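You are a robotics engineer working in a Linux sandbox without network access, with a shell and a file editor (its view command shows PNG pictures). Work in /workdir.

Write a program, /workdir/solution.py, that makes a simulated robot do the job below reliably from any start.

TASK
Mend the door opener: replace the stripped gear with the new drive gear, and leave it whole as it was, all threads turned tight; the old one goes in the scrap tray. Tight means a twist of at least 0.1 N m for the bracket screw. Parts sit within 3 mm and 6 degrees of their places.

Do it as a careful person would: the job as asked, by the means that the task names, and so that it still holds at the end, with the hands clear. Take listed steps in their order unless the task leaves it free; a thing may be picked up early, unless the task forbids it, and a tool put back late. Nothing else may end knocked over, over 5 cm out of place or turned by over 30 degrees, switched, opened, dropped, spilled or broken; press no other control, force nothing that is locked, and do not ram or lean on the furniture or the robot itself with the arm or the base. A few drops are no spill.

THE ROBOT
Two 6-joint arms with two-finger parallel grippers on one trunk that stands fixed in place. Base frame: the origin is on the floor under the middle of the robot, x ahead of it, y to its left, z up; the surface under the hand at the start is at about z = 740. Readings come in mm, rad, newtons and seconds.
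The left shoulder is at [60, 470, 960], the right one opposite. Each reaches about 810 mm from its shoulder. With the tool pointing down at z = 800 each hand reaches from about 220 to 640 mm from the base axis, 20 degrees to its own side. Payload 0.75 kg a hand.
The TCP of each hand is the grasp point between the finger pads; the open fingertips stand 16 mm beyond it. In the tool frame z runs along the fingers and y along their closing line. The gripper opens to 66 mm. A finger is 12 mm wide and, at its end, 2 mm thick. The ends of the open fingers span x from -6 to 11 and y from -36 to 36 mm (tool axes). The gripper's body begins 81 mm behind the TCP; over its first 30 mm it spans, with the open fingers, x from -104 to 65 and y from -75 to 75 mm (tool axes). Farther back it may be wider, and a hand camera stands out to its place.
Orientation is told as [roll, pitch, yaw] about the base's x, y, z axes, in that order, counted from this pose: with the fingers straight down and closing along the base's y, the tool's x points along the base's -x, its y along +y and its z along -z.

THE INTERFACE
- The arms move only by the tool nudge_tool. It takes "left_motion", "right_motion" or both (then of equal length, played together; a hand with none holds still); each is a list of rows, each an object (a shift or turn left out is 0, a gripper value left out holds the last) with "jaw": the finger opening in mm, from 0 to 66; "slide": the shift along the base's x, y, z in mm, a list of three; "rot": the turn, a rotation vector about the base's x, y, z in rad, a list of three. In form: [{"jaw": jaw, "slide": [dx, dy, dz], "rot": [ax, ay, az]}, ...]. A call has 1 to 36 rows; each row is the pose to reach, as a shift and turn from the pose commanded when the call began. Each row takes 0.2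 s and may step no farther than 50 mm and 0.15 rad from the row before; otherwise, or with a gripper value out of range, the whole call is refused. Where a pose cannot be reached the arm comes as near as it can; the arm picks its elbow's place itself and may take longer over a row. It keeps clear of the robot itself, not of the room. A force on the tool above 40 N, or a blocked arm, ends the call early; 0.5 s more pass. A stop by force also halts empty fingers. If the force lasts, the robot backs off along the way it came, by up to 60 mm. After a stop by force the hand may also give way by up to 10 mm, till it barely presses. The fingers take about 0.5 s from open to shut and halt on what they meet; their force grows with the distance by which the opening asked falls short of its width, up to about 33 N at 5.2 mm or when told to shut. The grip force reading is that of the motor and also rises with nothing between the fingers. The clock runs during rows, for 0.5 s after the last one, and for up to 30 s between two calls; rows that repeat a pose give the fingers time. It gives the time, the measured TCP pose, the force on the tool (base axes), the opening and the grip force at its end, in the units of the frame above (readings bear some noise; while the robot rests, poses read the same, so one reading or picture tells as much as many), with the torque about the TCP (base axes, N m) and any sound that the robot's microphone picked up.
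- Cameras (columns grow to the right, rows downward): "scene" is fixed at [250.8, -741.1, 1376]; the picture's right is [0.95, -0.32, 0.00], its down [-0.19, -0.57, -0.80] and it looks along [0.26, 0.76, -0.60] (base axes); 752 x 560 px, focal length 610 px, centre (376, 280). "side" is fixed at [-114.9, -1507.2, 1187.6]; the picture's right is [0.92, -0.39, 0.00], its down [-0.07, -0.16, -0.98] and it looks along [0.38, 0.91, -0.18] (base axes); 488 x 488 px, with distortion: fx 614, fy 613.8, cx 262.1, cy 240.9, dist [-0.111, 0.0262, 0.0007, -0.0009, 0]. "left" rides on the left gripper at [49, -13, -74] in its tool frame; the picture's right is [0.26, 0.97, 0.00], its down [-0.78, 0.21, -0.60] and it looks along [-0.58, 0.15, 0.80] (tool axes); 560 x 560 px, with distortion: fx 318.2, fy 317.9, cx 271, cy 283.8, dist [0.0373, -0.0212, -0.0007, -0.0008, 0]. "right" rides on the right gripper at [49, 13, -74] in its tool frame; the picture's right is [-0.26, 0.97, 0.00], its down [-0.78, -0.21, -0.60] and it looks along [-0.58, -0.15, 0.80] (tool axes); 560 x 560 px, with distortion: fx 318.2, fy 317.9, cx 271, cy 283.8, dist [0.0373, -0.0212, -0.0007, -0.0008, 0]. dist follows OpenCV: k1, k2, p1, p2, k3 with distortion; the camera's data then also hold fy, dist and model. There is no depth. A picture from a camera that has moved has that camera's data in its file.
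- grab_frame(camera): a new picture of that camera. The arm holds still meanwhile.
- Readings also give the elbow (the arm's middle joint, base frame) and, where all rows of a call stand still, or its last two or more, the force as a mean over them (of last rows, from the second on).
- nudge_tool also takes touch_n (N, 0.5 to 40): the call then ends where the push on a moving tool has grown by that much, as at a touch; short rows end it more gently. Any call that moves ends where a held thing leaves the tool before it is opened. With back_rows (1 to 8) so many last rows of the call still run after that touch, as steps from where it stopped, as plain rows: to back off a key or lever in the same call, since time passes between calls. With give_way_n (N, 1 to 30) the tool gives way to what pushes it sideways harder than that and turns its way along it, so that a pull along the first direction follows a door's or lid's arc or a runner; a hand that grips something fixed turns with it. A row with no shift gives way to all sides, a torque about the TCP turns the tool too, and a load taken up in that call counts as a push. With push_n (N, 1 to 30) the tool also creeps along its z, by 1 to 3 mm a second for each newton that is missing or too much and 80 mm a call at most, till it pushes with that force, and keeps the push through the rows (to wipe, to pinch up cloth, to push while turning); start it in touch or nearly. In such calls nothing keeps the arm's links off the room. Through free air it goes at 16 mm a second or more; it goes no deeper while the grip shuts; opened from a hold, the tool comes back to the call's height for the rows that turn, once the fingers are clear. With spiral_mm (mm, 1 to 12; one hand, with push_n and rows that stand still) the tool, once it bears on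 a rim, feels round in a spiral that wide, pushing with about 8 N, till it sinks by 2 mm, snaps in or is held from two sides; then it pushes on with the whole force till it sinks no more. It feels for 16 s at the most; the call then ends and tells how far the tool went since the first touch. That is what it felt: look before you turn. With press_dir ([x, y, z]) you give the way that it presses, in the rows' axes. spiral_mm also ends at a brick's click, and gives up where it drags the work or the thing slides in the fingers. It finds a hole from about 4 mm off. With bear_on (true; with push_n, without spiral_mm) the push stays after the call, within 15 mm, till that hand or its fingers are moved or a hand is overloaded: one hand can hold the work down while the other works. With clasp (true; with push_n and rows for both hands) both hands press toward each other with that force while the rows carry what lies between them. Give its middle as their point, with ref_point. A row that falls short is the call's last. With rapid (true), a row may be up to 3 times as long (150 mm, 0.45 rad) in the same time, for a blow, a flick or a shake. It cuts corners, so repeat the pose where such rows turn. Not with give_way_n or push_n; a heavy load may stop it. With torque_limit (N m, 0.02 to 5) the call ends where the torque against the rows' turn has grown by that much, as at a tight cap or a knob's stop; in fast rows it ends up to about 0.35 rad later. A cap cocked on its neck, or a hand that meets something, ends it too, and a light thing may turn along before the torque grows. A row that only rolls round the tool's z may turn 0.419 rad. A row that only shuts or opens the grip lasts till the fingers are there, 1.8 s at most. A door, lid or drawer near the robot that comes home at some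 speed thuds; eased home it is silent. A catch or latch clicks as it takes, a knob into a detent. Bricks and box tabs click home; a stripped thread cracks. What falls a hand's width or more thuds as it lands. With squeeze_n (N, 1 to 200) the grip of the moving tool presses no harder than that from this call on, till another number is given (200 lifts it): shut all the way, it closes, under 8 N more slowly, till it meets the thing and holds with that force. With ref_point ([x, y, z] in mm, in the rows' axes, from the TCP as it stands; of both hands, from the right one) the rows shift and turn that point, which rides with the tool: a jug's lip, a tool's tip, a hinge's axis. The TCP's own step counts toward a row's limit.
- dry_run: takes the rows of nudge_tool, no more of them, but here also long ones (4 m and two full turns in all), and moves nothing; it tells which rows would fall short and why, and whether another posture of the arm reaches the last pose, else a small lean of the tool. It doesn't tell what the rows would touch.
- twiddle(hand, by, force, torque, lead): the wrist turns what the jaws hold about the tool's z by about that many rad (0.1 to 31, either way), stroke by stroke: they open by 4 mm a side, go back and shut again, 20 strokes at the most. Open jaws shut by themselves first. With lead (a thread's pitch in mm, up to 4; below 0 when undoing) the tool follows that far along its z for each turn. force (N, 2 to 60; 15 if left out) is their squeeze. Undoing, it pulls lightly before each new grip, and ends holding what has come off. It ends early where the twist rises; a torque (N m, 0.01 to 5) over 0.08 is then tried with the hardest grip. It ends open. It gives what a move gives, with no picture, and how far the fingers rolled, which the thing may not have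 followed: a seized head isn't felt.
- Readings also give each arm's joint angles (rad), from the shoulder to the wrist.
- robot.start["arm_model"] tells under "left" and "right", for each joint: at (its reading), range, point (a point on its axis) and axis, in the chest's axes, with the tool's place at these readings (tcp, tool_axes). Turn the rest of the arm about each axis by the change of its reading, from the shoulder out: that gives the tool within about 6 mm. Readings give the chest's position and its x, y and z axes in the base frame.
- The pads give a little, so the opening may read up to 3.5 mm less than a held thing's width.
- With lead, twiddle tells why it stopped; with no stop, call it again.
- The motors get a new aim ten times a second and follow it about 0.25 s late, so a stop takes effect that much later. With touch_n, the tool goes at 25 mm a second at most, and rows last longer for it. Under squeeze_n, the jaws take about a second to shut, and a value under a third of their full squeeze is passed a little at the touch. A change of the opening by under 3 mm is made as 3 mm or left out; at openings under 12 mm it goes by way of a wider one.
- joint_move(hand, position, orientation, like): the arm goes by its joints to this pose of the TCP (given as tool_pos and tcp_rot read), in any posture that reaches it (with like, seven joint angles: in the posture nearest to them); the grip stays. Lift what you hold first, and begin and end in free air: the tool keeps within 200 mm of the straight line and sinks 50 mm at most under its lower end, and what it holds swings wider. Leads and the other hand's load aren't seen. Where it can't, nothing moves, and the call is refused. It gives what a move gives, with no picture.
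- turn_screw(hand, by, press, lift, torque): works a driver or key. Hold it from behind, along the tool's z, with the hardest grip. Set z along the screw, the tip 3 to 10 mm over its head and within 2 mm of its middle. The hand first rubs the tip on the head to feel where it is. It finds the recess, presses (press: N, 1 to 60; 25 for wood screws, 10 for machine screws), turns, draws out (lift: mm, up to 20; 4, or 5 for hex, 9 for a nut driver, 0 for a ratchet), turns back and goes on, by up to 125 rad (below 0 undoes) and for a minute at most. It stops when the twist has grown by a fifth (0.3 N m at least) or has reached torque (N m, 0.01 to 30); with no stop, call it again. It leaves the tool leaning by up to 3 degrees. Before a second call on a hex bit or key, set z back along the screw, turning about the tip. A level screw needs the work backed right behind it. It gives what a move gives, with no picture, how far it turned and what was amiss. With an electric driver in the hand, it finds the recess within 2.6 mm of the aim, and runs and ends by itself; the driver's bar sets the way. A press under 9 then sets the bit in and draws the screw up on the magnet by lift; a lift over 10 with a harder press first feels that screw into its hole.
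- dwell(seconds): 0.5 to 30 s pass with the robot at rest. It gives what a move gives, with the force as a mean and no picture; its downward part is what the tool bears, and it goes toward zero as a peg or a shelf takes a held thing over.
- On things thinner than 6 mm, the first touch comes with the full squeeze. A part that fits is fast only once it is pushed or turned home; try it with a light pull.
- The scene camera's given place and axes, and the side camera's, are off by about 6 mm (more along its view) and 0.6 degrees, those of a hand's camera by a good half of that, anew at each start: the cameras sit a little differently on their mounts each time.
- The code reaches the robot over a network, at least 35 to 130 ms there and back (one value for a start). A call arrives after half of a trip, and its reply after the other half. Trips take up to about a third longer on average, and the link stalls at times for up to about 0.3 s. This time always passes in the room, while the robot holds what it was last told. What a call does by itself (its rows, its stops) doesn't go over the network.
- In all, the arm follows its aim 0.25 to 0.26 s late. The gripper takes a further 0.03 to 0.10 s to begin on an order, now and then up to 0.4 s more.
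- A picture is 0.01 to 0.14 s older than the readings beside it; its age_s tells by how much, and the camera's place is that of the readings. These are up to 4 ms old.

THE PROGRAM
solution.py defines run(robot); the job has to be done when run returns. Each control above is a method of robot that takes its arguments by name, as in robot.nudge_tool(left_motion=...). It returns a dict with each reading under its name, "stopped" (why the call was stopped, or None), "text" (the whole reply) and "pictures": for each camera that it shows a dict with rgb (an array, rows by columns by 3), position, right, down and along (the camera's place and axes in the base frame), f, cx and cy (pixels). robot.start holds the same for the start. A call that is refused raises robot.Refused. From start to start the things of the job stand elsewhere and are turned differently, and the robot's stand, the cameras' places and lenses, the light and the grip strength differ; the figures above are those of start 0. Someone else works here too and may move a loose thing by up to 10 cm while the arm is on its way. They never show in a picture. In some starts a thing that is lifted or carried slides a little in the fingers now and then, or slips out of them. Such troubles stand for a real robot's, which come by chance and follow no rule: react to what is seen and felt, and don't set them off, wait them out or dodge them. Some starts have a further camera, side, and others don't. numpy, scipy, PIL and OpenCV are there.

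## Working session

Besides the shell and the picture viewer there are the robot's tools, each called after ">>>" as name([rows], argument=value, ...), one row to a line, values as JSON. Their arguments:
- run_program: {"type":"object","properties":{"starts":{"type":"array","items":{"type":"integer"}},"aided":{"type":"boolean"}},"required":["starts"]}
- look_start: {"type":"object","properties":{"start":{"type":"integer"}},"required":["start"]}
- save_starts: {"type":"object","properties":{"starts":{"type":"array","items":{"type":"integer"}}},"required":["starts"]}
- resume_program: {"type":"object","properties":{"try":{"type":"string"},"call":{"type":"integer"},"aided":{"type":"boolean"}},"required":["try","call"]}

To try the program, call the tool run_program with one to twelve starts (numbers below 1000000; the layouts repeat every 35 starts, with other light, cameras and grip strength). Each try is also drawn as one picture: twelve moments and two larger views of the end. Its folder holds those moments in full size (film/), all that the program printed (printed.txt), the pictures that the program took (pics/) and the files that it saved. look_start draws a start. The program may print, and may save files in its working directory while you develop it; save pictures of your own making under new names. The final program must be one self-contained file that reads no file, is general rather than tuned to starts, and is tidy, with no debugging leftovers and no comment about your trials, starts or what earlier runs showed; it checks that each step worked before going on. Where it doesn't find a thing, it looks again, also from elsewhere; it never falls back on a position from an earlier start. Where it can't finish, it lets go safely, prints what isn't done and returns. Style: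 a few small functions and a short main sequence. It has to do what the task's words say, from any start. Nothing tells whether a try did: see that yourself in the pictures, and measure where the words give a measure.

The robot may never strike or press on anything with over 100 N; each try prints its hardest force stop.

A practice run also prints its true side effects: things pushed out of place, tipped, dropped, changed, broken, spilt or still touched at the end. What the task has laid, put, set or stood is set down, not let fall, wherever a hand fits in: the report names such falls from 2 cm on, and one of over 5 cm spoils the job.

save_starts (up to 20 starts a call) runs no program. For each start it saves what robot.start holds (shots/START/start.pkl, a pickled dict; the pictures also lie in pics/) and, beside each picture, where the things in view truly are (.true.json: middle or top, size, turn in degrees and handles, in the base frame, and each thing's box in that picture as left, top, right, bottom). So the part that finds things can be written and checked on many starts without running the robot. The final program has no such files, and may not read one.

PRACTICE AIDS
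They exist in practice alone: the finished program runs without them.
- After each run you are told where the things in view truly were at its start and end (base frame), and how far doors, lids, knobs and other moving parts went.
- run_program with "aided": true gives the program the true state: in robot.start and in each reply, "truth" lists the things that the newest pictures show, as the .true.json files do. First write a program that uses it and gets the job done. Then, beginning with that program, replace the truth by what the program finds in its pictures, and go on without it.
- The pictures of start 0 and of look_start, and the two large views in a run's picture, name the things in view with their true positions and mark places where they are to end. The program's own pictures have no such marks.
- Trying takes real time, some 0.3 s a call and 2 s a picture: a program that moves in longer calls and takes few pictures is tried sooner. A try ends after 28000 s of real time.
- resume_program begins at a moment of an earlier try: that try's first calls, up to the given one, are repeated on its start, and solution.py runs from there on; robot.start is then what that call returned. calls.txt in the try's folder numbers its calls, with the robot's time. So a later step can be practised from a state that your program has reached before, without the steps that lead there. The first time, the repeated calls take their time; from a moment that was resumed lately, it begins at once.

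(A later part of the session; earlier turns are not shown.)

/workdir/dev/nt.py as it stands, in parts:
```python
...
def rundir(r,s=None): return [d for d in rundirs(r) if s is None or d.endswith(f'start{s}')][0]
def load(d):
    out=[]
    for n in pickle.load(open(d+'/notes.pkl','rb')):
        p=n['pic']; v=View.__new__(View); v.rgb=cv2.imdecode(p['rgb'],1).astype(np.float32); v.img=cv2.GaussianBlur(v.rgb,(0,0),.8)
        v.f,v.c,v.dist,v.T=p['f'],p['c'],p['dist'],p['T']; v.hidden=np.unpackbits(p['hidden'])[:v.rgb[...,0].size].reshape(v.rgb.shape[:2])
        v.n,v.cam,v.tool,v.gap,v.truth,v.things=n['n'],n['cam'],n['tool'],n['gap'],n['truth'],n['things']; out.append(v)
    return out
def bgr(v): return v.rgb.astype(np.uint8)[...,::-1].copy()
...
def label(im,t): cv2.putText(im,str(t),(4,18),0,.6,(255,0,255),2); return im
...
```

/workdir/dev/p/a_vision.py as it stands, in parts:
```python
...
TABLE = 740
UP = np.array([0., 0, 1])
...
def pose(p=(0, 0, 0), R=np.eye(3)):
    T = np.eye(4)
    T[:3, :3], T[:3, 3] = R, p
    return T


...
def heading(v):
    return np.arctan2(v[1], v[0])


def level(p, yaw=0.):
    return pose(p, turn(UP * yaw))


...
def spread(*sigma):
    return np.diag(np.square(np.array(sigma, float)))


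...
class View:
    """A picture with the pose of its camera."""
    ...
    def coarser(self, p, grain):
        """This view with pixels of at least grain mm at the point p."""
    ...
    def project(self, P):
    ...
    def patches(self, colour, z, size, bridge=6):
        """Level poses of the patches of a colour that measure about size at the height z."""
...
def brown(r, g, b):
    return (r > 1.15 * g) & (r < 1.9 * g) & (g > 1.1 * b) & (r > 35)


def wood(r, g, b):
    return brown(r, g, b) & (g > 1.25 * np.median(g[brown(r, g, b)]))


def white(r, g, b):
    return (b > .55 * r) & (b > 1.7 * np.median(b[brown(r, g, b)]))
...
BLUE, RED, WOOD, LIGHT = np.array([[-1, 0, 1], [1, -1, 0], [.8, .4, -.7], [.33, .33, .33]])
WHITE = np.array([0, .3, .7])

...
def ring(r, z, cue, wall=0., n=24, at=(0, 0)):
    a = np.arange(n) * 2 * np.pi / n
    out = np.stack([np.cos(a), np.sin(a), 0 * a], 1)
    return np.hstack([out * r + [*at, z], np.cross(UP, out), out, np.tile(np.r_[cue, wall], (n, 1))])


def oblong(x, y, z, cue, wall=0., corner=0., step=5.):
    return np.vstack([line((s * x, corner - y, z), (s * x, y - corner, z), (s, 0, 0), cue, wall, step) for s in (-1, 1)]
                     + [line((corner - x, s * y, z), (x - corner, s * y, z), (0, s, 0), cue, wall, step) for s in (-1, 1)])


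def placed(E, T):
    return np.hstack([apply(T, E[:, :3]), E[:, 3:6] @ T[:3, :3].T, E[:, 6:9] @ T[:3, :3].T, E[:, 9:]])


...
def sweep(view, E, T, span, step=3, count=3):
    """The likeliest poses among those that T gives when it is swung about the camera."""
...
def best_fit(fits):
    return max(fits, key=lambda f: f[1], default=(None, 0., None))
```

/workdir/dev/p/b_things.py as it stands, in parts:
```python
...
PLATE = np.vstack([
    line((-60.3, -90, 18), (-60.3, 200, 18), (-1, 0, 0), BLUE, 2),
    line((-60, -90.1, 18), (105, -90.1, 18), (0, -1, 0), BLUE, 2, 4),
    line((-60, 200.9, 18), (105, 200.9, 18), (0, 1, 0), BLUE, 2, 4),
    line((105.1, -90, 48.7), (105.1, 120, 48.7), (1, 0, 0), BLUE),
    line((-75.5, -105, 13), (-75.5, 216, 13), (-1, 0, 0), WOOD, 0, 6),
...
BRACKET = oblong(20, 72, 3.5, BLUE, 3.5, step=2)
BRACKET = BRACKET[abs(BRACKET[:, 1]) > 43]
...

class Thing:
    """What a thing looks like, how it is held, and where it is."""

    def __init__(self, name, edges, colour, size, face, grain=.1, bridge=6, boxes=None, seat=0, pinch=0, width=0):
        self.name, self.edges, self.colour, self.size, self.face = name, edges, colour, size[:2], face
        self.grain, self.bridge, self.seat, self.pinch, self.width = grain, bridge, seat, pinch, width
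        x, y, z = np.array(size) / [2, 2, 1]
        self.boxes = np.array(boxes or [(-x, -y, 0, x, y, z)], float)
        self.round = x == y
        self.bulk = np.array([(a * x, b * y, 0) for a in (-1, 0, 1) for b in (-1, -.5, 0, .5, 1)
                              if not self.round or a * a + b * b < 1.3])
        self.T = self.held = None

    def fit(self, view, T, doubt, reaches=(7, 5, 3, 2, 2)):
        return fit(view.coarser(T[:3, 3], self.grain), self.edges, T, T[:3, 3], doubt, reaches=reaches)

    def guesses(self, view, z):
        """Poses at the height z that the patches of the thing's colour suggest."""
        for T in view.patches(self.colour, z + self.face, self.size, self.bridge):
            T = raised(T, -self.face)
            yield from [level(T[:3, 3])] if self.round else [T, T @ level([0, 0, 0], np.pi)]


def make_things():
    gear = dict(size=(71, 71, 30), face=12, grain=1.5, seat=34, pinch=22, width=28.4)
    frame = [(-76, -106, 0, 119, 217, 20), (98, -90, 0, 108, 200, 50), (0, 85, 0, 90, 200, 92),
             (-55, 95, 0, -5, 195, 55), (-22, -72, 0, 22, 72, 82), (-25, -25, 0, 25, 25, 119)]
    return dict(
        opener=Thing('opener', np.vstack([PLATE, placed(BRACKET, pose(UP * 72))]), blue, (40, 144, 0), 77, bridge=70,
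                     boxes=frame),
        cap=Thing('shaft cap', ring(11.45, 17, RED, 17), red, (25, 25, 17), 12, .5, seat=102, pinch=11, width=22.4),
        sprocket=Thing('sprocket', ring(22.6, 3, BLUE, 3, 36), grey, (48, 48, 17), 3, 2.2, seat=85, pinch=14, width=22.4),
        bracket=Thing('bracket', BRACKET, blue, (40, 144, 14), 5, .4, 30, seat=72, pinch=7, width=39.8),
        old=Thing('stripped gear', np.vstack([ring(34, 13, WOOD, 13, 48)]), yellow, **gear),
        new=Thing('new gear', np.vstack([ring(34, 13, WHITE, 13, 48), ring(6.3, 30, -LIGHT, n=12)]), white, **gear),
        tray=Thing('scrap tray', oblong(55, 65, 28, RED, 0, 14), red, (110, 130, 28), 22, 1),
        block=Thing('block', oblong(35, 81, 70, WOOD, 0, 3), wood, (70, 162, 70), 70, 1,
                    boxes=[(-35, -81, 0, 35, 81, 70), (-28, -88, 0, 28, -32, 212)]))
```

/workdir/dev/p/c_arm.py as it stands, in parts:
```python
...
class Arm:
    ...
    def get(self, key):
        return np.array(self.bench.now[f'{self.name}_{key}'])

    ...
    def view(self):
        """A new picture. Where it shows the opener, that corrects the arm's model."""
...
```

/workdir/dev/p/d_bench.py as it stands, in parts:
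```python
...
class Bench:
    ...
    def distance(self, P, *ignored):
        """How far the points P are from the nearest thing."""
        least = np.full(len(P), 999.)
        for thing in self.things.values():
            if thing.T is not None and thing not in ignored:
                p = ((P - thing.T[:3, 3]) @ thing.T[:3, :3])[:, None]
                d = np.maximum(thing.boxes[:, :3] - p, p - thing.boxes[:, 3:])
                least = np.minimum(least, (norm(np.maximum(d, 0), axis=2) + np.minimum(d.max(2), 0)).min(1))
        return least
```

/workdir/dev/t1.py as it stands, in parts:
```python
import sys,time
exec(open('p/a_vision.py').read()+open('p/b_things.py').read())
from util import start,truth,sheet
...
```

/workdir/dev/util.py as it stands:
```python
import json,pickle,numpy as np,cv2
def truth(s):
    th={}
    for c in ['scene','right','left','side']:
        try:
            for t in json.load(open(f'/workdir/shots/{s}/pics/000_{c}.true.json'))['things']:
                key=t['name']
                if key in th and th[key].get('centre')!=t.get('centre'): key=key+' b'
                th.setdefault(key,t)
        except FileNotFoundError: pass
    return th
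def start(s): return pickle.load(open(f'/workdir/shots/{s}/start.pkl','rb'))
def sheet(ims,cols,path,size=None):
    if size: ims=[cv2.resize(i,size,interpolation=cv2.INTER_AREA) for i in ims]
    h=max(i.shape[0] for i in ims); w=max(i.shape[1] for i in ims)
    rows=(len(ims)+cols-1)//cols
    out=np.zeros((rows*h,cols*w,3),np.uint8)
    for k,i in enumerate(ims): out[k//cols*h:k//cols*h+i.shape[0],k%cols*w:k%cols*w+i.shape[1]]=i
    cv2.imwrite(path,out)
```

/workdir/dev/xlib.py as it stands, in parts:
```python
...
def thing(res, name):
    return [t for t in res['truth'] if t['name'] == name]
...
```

View /workdir/dev/a.png

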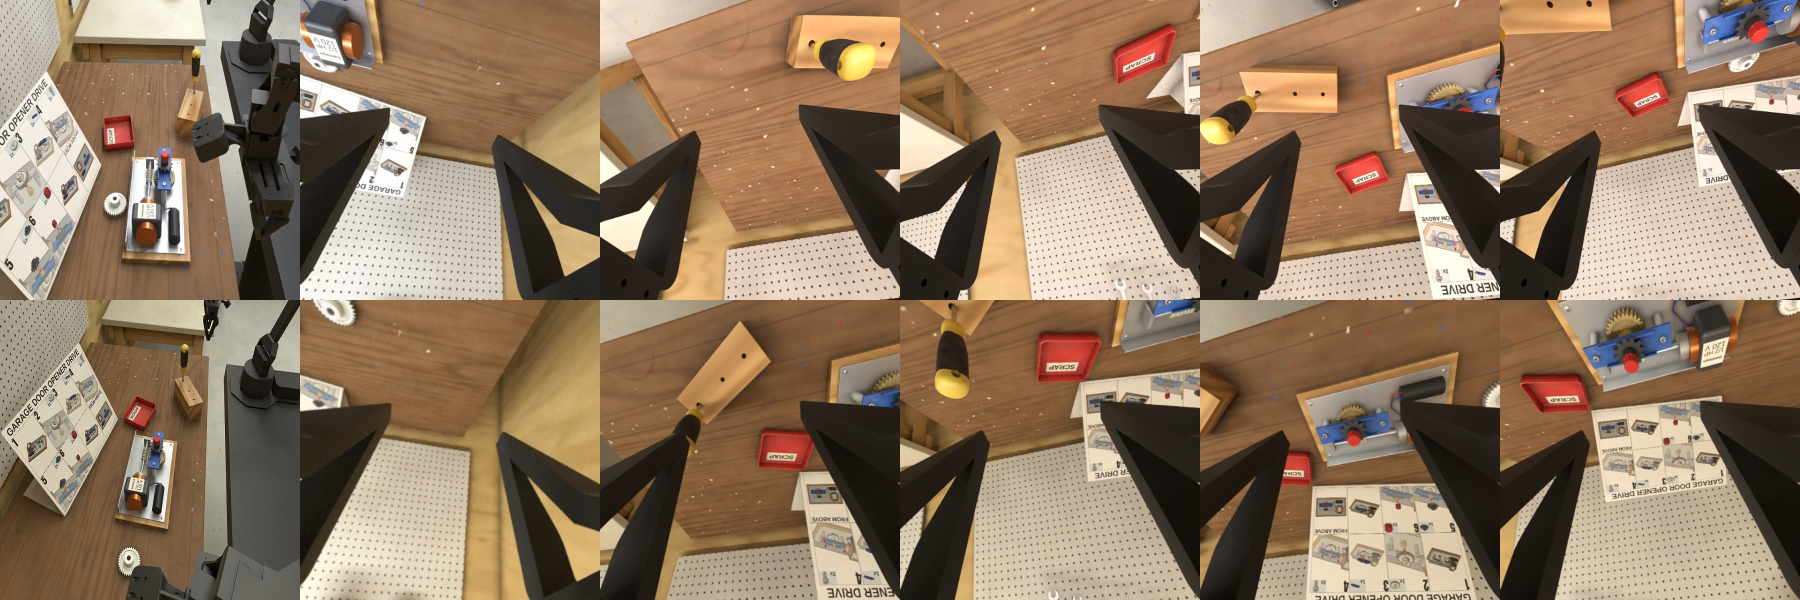

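```bash
cd /workdir/dev; python3 - <<'E'
from nt import *
ims=[]
for s in range(0,35,2):
    th=truth(s); v=View(start(s)['pictures']['scene']); b=th['screw block']
    T=level([*b['centre'][:2],740],np.radians(b['yaw']+90)); u=v.project(T[:3,3]+[0,0,90])
    x,y=(u-90).astype(int); im=cv2.copyMakeBorder(bgr(v),200,200,200,200,0)[y+200:y+380,x+200:x+380]
    ims.append(label(cv2.resize(im,(260,260),interpolation=cv2.INTER_CUBIC),s))
sheet(ims,6,'a.png')
E
```

```text
(no output)
```

View /workdir/dev/a.png

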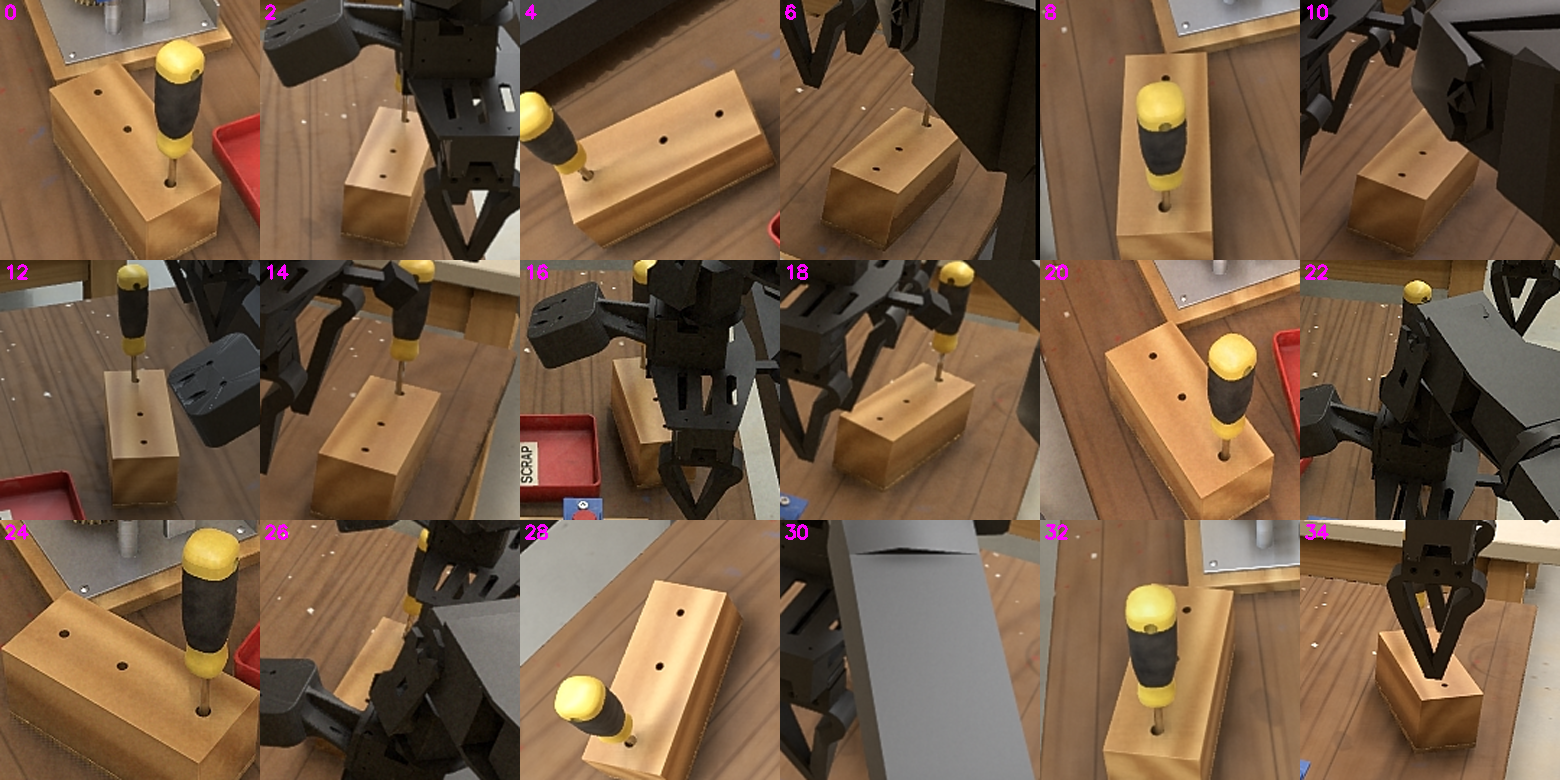

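```bash
cd /workdir/dev; python3 - <<'E'
s=open('p/b_things.py').read()
a=s.index('class Thing')
s=s[:a]+'''class Thing:
    """What a thing looks like, how it is held, and where it is."""
    grain, bridge, sure, turns = .1, 6, .6, 2
    T = held = None

    def __init__(self, name, size, edges, colour, mark, **more):
        self.name, self.edges, self.colour, self.mark = name, edges, colour, np.array(mark)
        x, y, z = np.array(size) / [2, 2, 1]
        self.patch, self.boxes, self.round = size[:2], [(-x, -y, 0, x, y, z)], x == y
        self.bulk = np.array([(a * x, b * y, 0) for a in (-1, 0, 1) for b in (-1, -.5, 0, .5, 1)
                              if not self.round or a * a + b * b < 1.3])
        self.__dict__.update(more)

    def fit(self, view, T, doubt, reaches=(10, 7, 5, 3, 2, 2)):
        return fit(view.coarser(T[:3, 3], self.grain), self.edges, T, T[:3, 3], doubt, reaches=reaches)

    def guesses(self, view, z):
        """Poses at the height z that the patches of the thing's colour suggest."""
        for patch in view.patches(self.colour, z + self.mark[2], self.patch, self.bridge):
            for yaw in np.linspace(0, 2 * np.pi, 1 if self.round else self.turns, endpoint=False):
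                T = patch @ level((0, 0, 0), yaw) @ pose(-self.mark)
                yield T if self.round else level(sweep(view, self.edges, T, 21, count=1)[0][:3, 3], heading(T[:, 0]))

    def search(self, view, z=TABLE, near=None, radius=np.inf):
        """The best fit of the thing, upright at the height z."""
        guesses = [T for T in self.guesses(view, z) if near is None or norm((T - near)[:2, 3]) < radius]
        doubt = spread(20, 20, 6, .02, .02, .001 if self.round else .15)
        return best_fit(self.fit(view, T, doubt) for T in guesses + ([] if near is None else [near]))


def make_things():
    gear = dict(mark=(0, 0, 12), grain=1.5, seat=34, pinch=22, width=28.4)
    holes = [ring(3.2, 70, -LIGHT, n=8, at=(0, y)) for y in (5, 55)]
    return dict(
        opener=Thing('opener', (40, 144, 0), np.vstack([PLATE, placed(BRACKET, pose(UP * 72))]), blue, (0, 0, 77),
                     bridge=70, sure=.5,
                     boxes=[(-76, -106, 0, 119, 217, 20), (98, -90, 0, 108, 200, 50), (0, 85, 0, 90, 200, 92),
                            (-55, 95, 0, -5, 195, 55), (-22, -72, 0, 22, 72, 82), (-25, -25, 0, 25, 25, 119)]),
        cap=Thing('shaft cap', (25, 25, 17), ring(11.45, 17, RED, 17), red, (0, 0, 12),
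                  grain=.5, seat=102, pinch=11, width=22.4),
        sprocket=Thing('sprocket', (48, 48, 17), ring(22.6, 3, BLUE, 3, 36), grey, (0, 0, 3),
                       grain=2.2, seat=85, pinch=14, width=22.4),
        bracket=Thing('bracket', (40, 144, 14), BRACKET, blue, (0, 0, 5), grain=.4, bridge=30, seat=72, pinch=7, width=39.8),
        old=Thing('stripped gear', (71, 71, 30), ring(34, 13, WOOD, 13, 48), yellow, **gear),
        new=Thing('new gear', (71, 71, 30), np.vstack([ring(34, 13, WHITE, 13, 48), ring(6.3, 30, -LIGHT, n=12)]), white,
                  **gear),
        tray=Thing('scrap tray', (110, 130, 28), oblong(55, 65, 28, RED, 28, 14), red, (0, 0, 20), grain=1.5, turns=1),
        block=Thing('screwdriver block', (70, 162, 70), np.vstack([oblong(35, 81, 70, PALE, 0, 3), *holes]), yellow,
                    (0, -60, 197), patch=(34, 34), turns=24, grain=1,
                    boxes=[(-35, -81, 0, 35, 81, 70), (-28, -88, 0, 28, -32, 212)]))
'''
open('p/b_things.py','w').write(s)
s=open('p/a_vision.py').read()
s=s.replace("WHITE = np.array([0, .3, .7])","WHITE, PALE = np.array([[0, .3, .7], [.7, .5, -.4]])")
s=s.replace('''def wood(r, g, b):
    return brown(r, g, b) & (g > 1.25 * np.median(g[brown(r, g, b)]))


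''','')
open('p/a_vision.py','w').write(s)
s=open('p/d_bench.py').read()
s=s.replace("d = np.maximum(thing.boxes[:, :3] - p, p - thing.boxes[:, 3:])","low, high = np.hsplit(np.array(thing.boxes), 2)\n                d = np.maximum(low - p, p - high)")
open('p/d_bench.py','w').write(s)
E
cat > t2.py <<'E'
from nt import *
import time
N=dict(opener='shaft cap',new='new drive gear',tray='scrap tray inside',block='screw block')
def row(v,th):
    out=[]
    for k,n in N.items():
        t=make_things()[k]; c=np.array(th[n].get('centre',th[n].get('top'))[:2])
        F=sorted([t.fit(v,T,spread(20,20,6,.02,.02,1e-3 if t.round else .15)) for T in t.guesses(v,TABLE)],key=lambda f:-f[1])
        lim=25 if getattr(v,'cam','scene')=='scene' else 60
        ok=[f for f in F if norm(f[0][:2,3]-c)<lim]; bad=[f for f in F if norm(f[0][:2,3]-c)>=lim]
        out.append('%s %s x%.2f'%(k[:3],'%.2f e%2.0f'%(ok[0][1],norm(ok[0][0][:2,3]-c)) if ok else '--------',bad[0][1] if bad else 0))
        if k=='block' and ok: out.append('yaw %.0f'%((np.degrees(heading(ok[0][0][:,0]))-th[n]['yaw']-90+180)%360-180))
    return ' | '.join(out)
if __name__=='__main__':
    for s in range(35):
        t0=time.time(); print(s,row(View(start(s)['pictures']['scene']),truth(s)),'%.1f'%(time.time()-t0))
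    for s in (2,6,14,22):
        for v in load(rundir(34,s)): print(s,v.cam,row(v,truth(s)))
E
python3 t2.py
```

```text
0 ope 0.79 e14 x0.00 | new -------- x0.46 | tra 0.74 e20 x0.00 | blo 0.87 e13 x0.44 | yaw 1 1.1
1 ope 0.88 e 5 x0.00 | new 0.88 e 8 x0.46 | tra 0.96 e10 x0.00 | blo 0.86 e 4 x0.35 | yaw -0 0.7
2 ope 0.94 e 8 x0.00 | new 0.63 e 7 x0.00 | tra 1.00 e13 x0.00 | blo -------- x0.00 0.2
3 ope 0.85 e10 x0.00 | new 0.74 e15 x0.47 | tra 1.00 e 7 x0.00 | blo 0.93 e11 x0.41 | yaw 0 0.7
4 ope 0.89 e 1 x0.00 | new 0.63 e 2 x0.33 | tra 0.83 e 1 x0.00 | blo 0.95 e 2 x0.40 | yaw 0 0.7
5 ope 0.85 e 5 x0.00 | new 0.76 e 9 x0.36 | tra 0.97 e 5 x0.00 | blo 0.92 e 4 x0.40 | yaw -0 0.7
6 ope 0.88 e 5 x0.00 | new 0.81 e 3 x0.30 | tra 0.76 e20 x0.00 | blo -------- x0.00 0.3
7 ope -------- x0.00 | new -------- x0.81 | tra 1.00 e23 x0.00 | blo 0.95 e10 x0.33 | yaw -0 0.6
8 ope 0.74 e12 x0.00 | new 0.77 e18 x0.22 | tra 1.00 e17 x0.00 | blo 0.86 e10 x0.50 | yaw 0 0.7
9 ope 0.91 e11 x0.00 | new 0.71 e12 x0.40 | tra 0.95 e11 x0.00 | blo 1.00 e17 x0.38 | yaw -0 0.7
10 ope 0.90 e 7 x0.00 | new 0.67 e 7 x0.20 | tra 0.81 e 6 x0.00 | blo -------- x0.00 0.3
11 ope 0.85 e15 x0.00 | new 0.87 e18 x0.28 | tra 1.00 e17 x0.00 | blo 0.84 e14 x0.34 | yaw -0 0.7
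12 ope 0.91 e11 x0.00 | new 0.69 e12 x0.35 | tra 1.00 e10 x0.00 | blo 1.00 e13 x0.40 | yaw -0 1.1
13 ope 0.95 e 4 x0.00 | new 0.71 e 7 x0.00 | tra 0.79 e 6 x0.00 | blo -------- x0.00 0.2
14 ope 0.85 e 8 x0.00 | new 0.71 e12 x0.00 | tra 0.89 e 8 x0.00 | blo 1.00 e18 x0.38 | yaw -0 0.6
15 ope 0.64 e 1 x0.00 | new 0.78 e 5 x0.33 | tra -------- x0.00 | blo 0.04 e 2 x0.38 | yaw 12 0.5
16 ope 0.95 e 9 x0.00 | new 0.77 e11 x0.00 | tra 0.84 e13 x0.00 | blo -------- x0.00 0.2
17 ope 0.90 e 8 x0.00 | new 0.72 e11 x0.00 | tra 0.63 e 9 x0.00 | blo -------- x0.00 0.2
18 ope 0.93 e 3 x0.00 | new 0.67 e 7 x0.23 | tra 1.00 e18 x0.00 | blo 0.98 e22 x0.40 | yaw -0 0.7
19 ope 0.96 e 8 x0.00 | new -------- x0.00 | tra 0.95 e 7 x0.00 | blo 0.62 e 8 x0.28 | yaw -0 0.7
20 ope 0.90 e14 x0.00 | new 0.86 e20 x0.47 | tra 0.97 e18 x0.00 | blo 0.93 e12 x0.29 | yaw -0 0.6
21 ope 0.84 e 6 x0.00 | new 0.87 e 9 x0.50 | tra 1.00 e 7 x0.00 | blo 0.97 e 6 x0.37 | yaw -0 0.7
22 ope 0.90 e 4 x0.00 | new 0.74 e 6 x0.23 | tra 0.50 e 4 x0.00 | blo -------- x0.37 0.6
23 ope 0.92 e 4 x0.00 | new -------- x0.00 | tra 0.78 e 9 x0.00 | blo 0.95 e 5 x0.35 | yaw -1 0.6
24 ope 0.76 e 5 x0.00 | new 0.51 e22 x0.24 | tra 0.96 e10 x0.00 | blo 0.95 e 3 x0.37 | yaw -0 0.7
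25 ope 0.81 e 6 x0.15 | new -------- x0.42 | tra 0.85 e 5 x0.00 | blo 0.77 e 7 x0.56 | yaw 0 1.1
26 ope 0.94 e 8 x0.00 | new 0.72 e 8 x0.00 | tra 0.70 e 5 x0.00 | blo -------- x0.00 0.3
27 ope 0.86 e12 x0.00 | new 0.76 e12 x0.32 | tra 0.76 e12 x0.00 | blo 0.89 e 8 x0.28 | yaw 0 0.7
28 ope 0.90 e13 x0.00 | new 0.75 e18 x0.41 | tra 1.00 e11 x0.00 | blo -------- x0.00 0.3
29 ope 0.91 e 8 x0.00 | new 0.88 e25 x0.36 | tra 0.92 e15 x0.00 | blo 0.91 e 8 x0.54 | yaw -1 0.7
30 ope 0.81 e 7 x0.00 | new 0.66 e 8 x0.00 | tra 0.50 e10 x0.00 | blo -------- x0.00 0.2
31 ope 0.91 e 6 x0.00 | new 0.74 e 5 x0.34 | tra 0.49 e11 x0.00 | blo 1.00 e11 x0.35 | yaw -0 0.7
32 ope 0.78 e 7 x0.00 | new 0.96 e 4 x0.34 | tra 0.76 e 7 x0.00 | blo 0.82 e 4 x0.41 | yaw -0 0.6
33 ope 0.93 e10 x0.14 | new 0.72 e15 x0.29 | tra -------- x0.24 | blo -------- x0.00 0.4
34 ope 0.88 e 1 x0.00 | new 0.65 e 1 x0.13 | tra 0.74 e 4 x0.00 | blo -------- x0.00 0.2
2 scene ope 0.94 e 8 x0.00 | new 0.63 e 7 x0.00 | tra 1.00 e13 x0.00 | blo 1.00 e11 x0.37 | yaw 0
2 left ope -------- x0.00 | new -------- x0.13 | tra -------- x0.00 | blo -------- x0.00
2 left ope -------- x0.00 | new 0.20 e35 x0.00 | tra -------- x0.00 | blo -------- x0.00
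2 left ope -------- x0.00 | new -------- x0.30 | tra -------- x0.00 | blo -------- x0.00
2 left ope 0.82 e24 x0.00 | new -------- x0.36 | tra 0.34 e38 x0.00 | blo -------- x0.00
2 right ope -------- x0.00 | new -------- x0.00 | tra -------- x0.00 | blo 0.47 e15 x0.55 | yaw 0
2 right ope -------- x0.00 | new -------- x0.00 | tra 1.00 e21 x0.00 | blo -------- x0.00
2 right ope -------- x0.00 | new -------- x0.00 | tra 0.75 e22 x0.00 | blo 0.94 e17 x0.40 | yaw 1
2 right ope 0.94 e25 x0.00 | new -------- x0.31 | tra 0.96 e31 x0.00 | blo -------- x0.00
6 scene ope 0.82 e 5 x0.00 | new 0.82 e 3 x0.30 | tra -------- x0.55 | blo -------- x0.00
6 left ope -------- x0.00 | new 0.75 e10 x0.24 | tra -------- x0.00 | blo -------- x0.00
6 left ope -------- x0.00 | new 0.78 e13 x0.00 | tra -------- x0.00 | blo -------- x0.00
6 left ope 0.87 e14 x0.00 | new 0.82 e29 x0.00 | tra -------- x0.00 | blo -------- x0.00
6 left ope -------- x0.00 | new 0.59 e42 x0.32 | tra -------- x0.00 | blo -------- x0.00
6 right ope -------- x0.00 | new -------- x0.00 | tra -------- x0.00 | blo 0.60 e 7 x0.69 | yaw -0
6 right ope -------- x0.00 | new -------- x0.00 | tra 0.98 e 8 x0.00 | blo -------- x0.00
6 right ope 0.99 e 8 x0.00 | new -------- x0.00 | tra 1.00 e 2 x0.00 | blo -------- x0.00
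6 right ope -------- x0.14 | new -------- x0.00 | tra 0.98 e 8 x0.00 | blo -------- x0.00
14 scene ope -------- x0.00 | new 0.72 e12 x0.00 | tra -------- x0.00 | blo -------- x0.00
14 left ope -------- x0.00 | new -------- x0.29 | tra -------- x0.00 | blo -------- x0.00
14 left ope -------- x0.00 | new 0.50 e12 x0.27 | tra -------- x0.00 | blo -------- x0.00
14 left ope -------- x0.00 | new 0.56 e24 x0.34 | tra -------- x0.00 | blo -------- x0.00
14 left ope 0.88 e13 x0.00 | new 0.74 e39 x0.54 | tra 0.51 e32 x0.00 | blo -------- x0.00
14 right ope -------- x0.00 | new -------- x0.00 | tra -------- x0.00 | blo 0.52 e24 x0.39 | yaw -2
14 right ope -------- x0.00 | new -------- x0.00 | tra 1.00 e25 x0.00 | blo -------- x0.00
14 right ope 0.99 e23 x0.00 | new -------- x0.22 | tra 0.47 e30 x0.00 | blo -------- x0.00
14 right ope 0.99 e19 x0.00 | new 0.46 e46 x0.32 | tra 0.47 e34 x0.00 | blo -------- x0.00
22 scene ope 0.94 e 4 x0.00 | new 0.70 e 6 x0.00 | tra 0.77 e 2 x0.00 | blo 1.00 e 7 x0.42 | yaw 0
22 left ope -------- x0.00 | new -------- x0.00 | tra -------- x0.00 | blo -------- x0.00
22 left ope -------- x0.00 | new 0.69 e12 x0.00 | tra -------- x0.00 | blo -------- x0.00
22 left ope -------- x0.00 | new 0.74 e17 x0.00 | tra -------- x0.00 | blo -------- x0.00
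22 left ope -------- x0.00 | new 0.88 e12 x0.00 | tra -------- x0.00 | blo -------- x0.00
22 right ope -------- x0.00 | new -------- x0.16 | tra 0.74 e 5 x0.00 | blo -------- x0.00
22 right ope -------- x0.00 | new -------- x0.00 | tra 1.00 e 5 x0.00 | blo 0.60 e 8 x0.79 | yaw -1
22 right ope 1.00 e 9 x0.00 | new -------- x0.00 | tra 0.66 e 3 x0.00 | blo -------- x0.00
22 right ope 0.82 e 9 x0.00 | new -------- x0.24 | tra 0.97 e20 x0.00 | blo -------- x0.00
```

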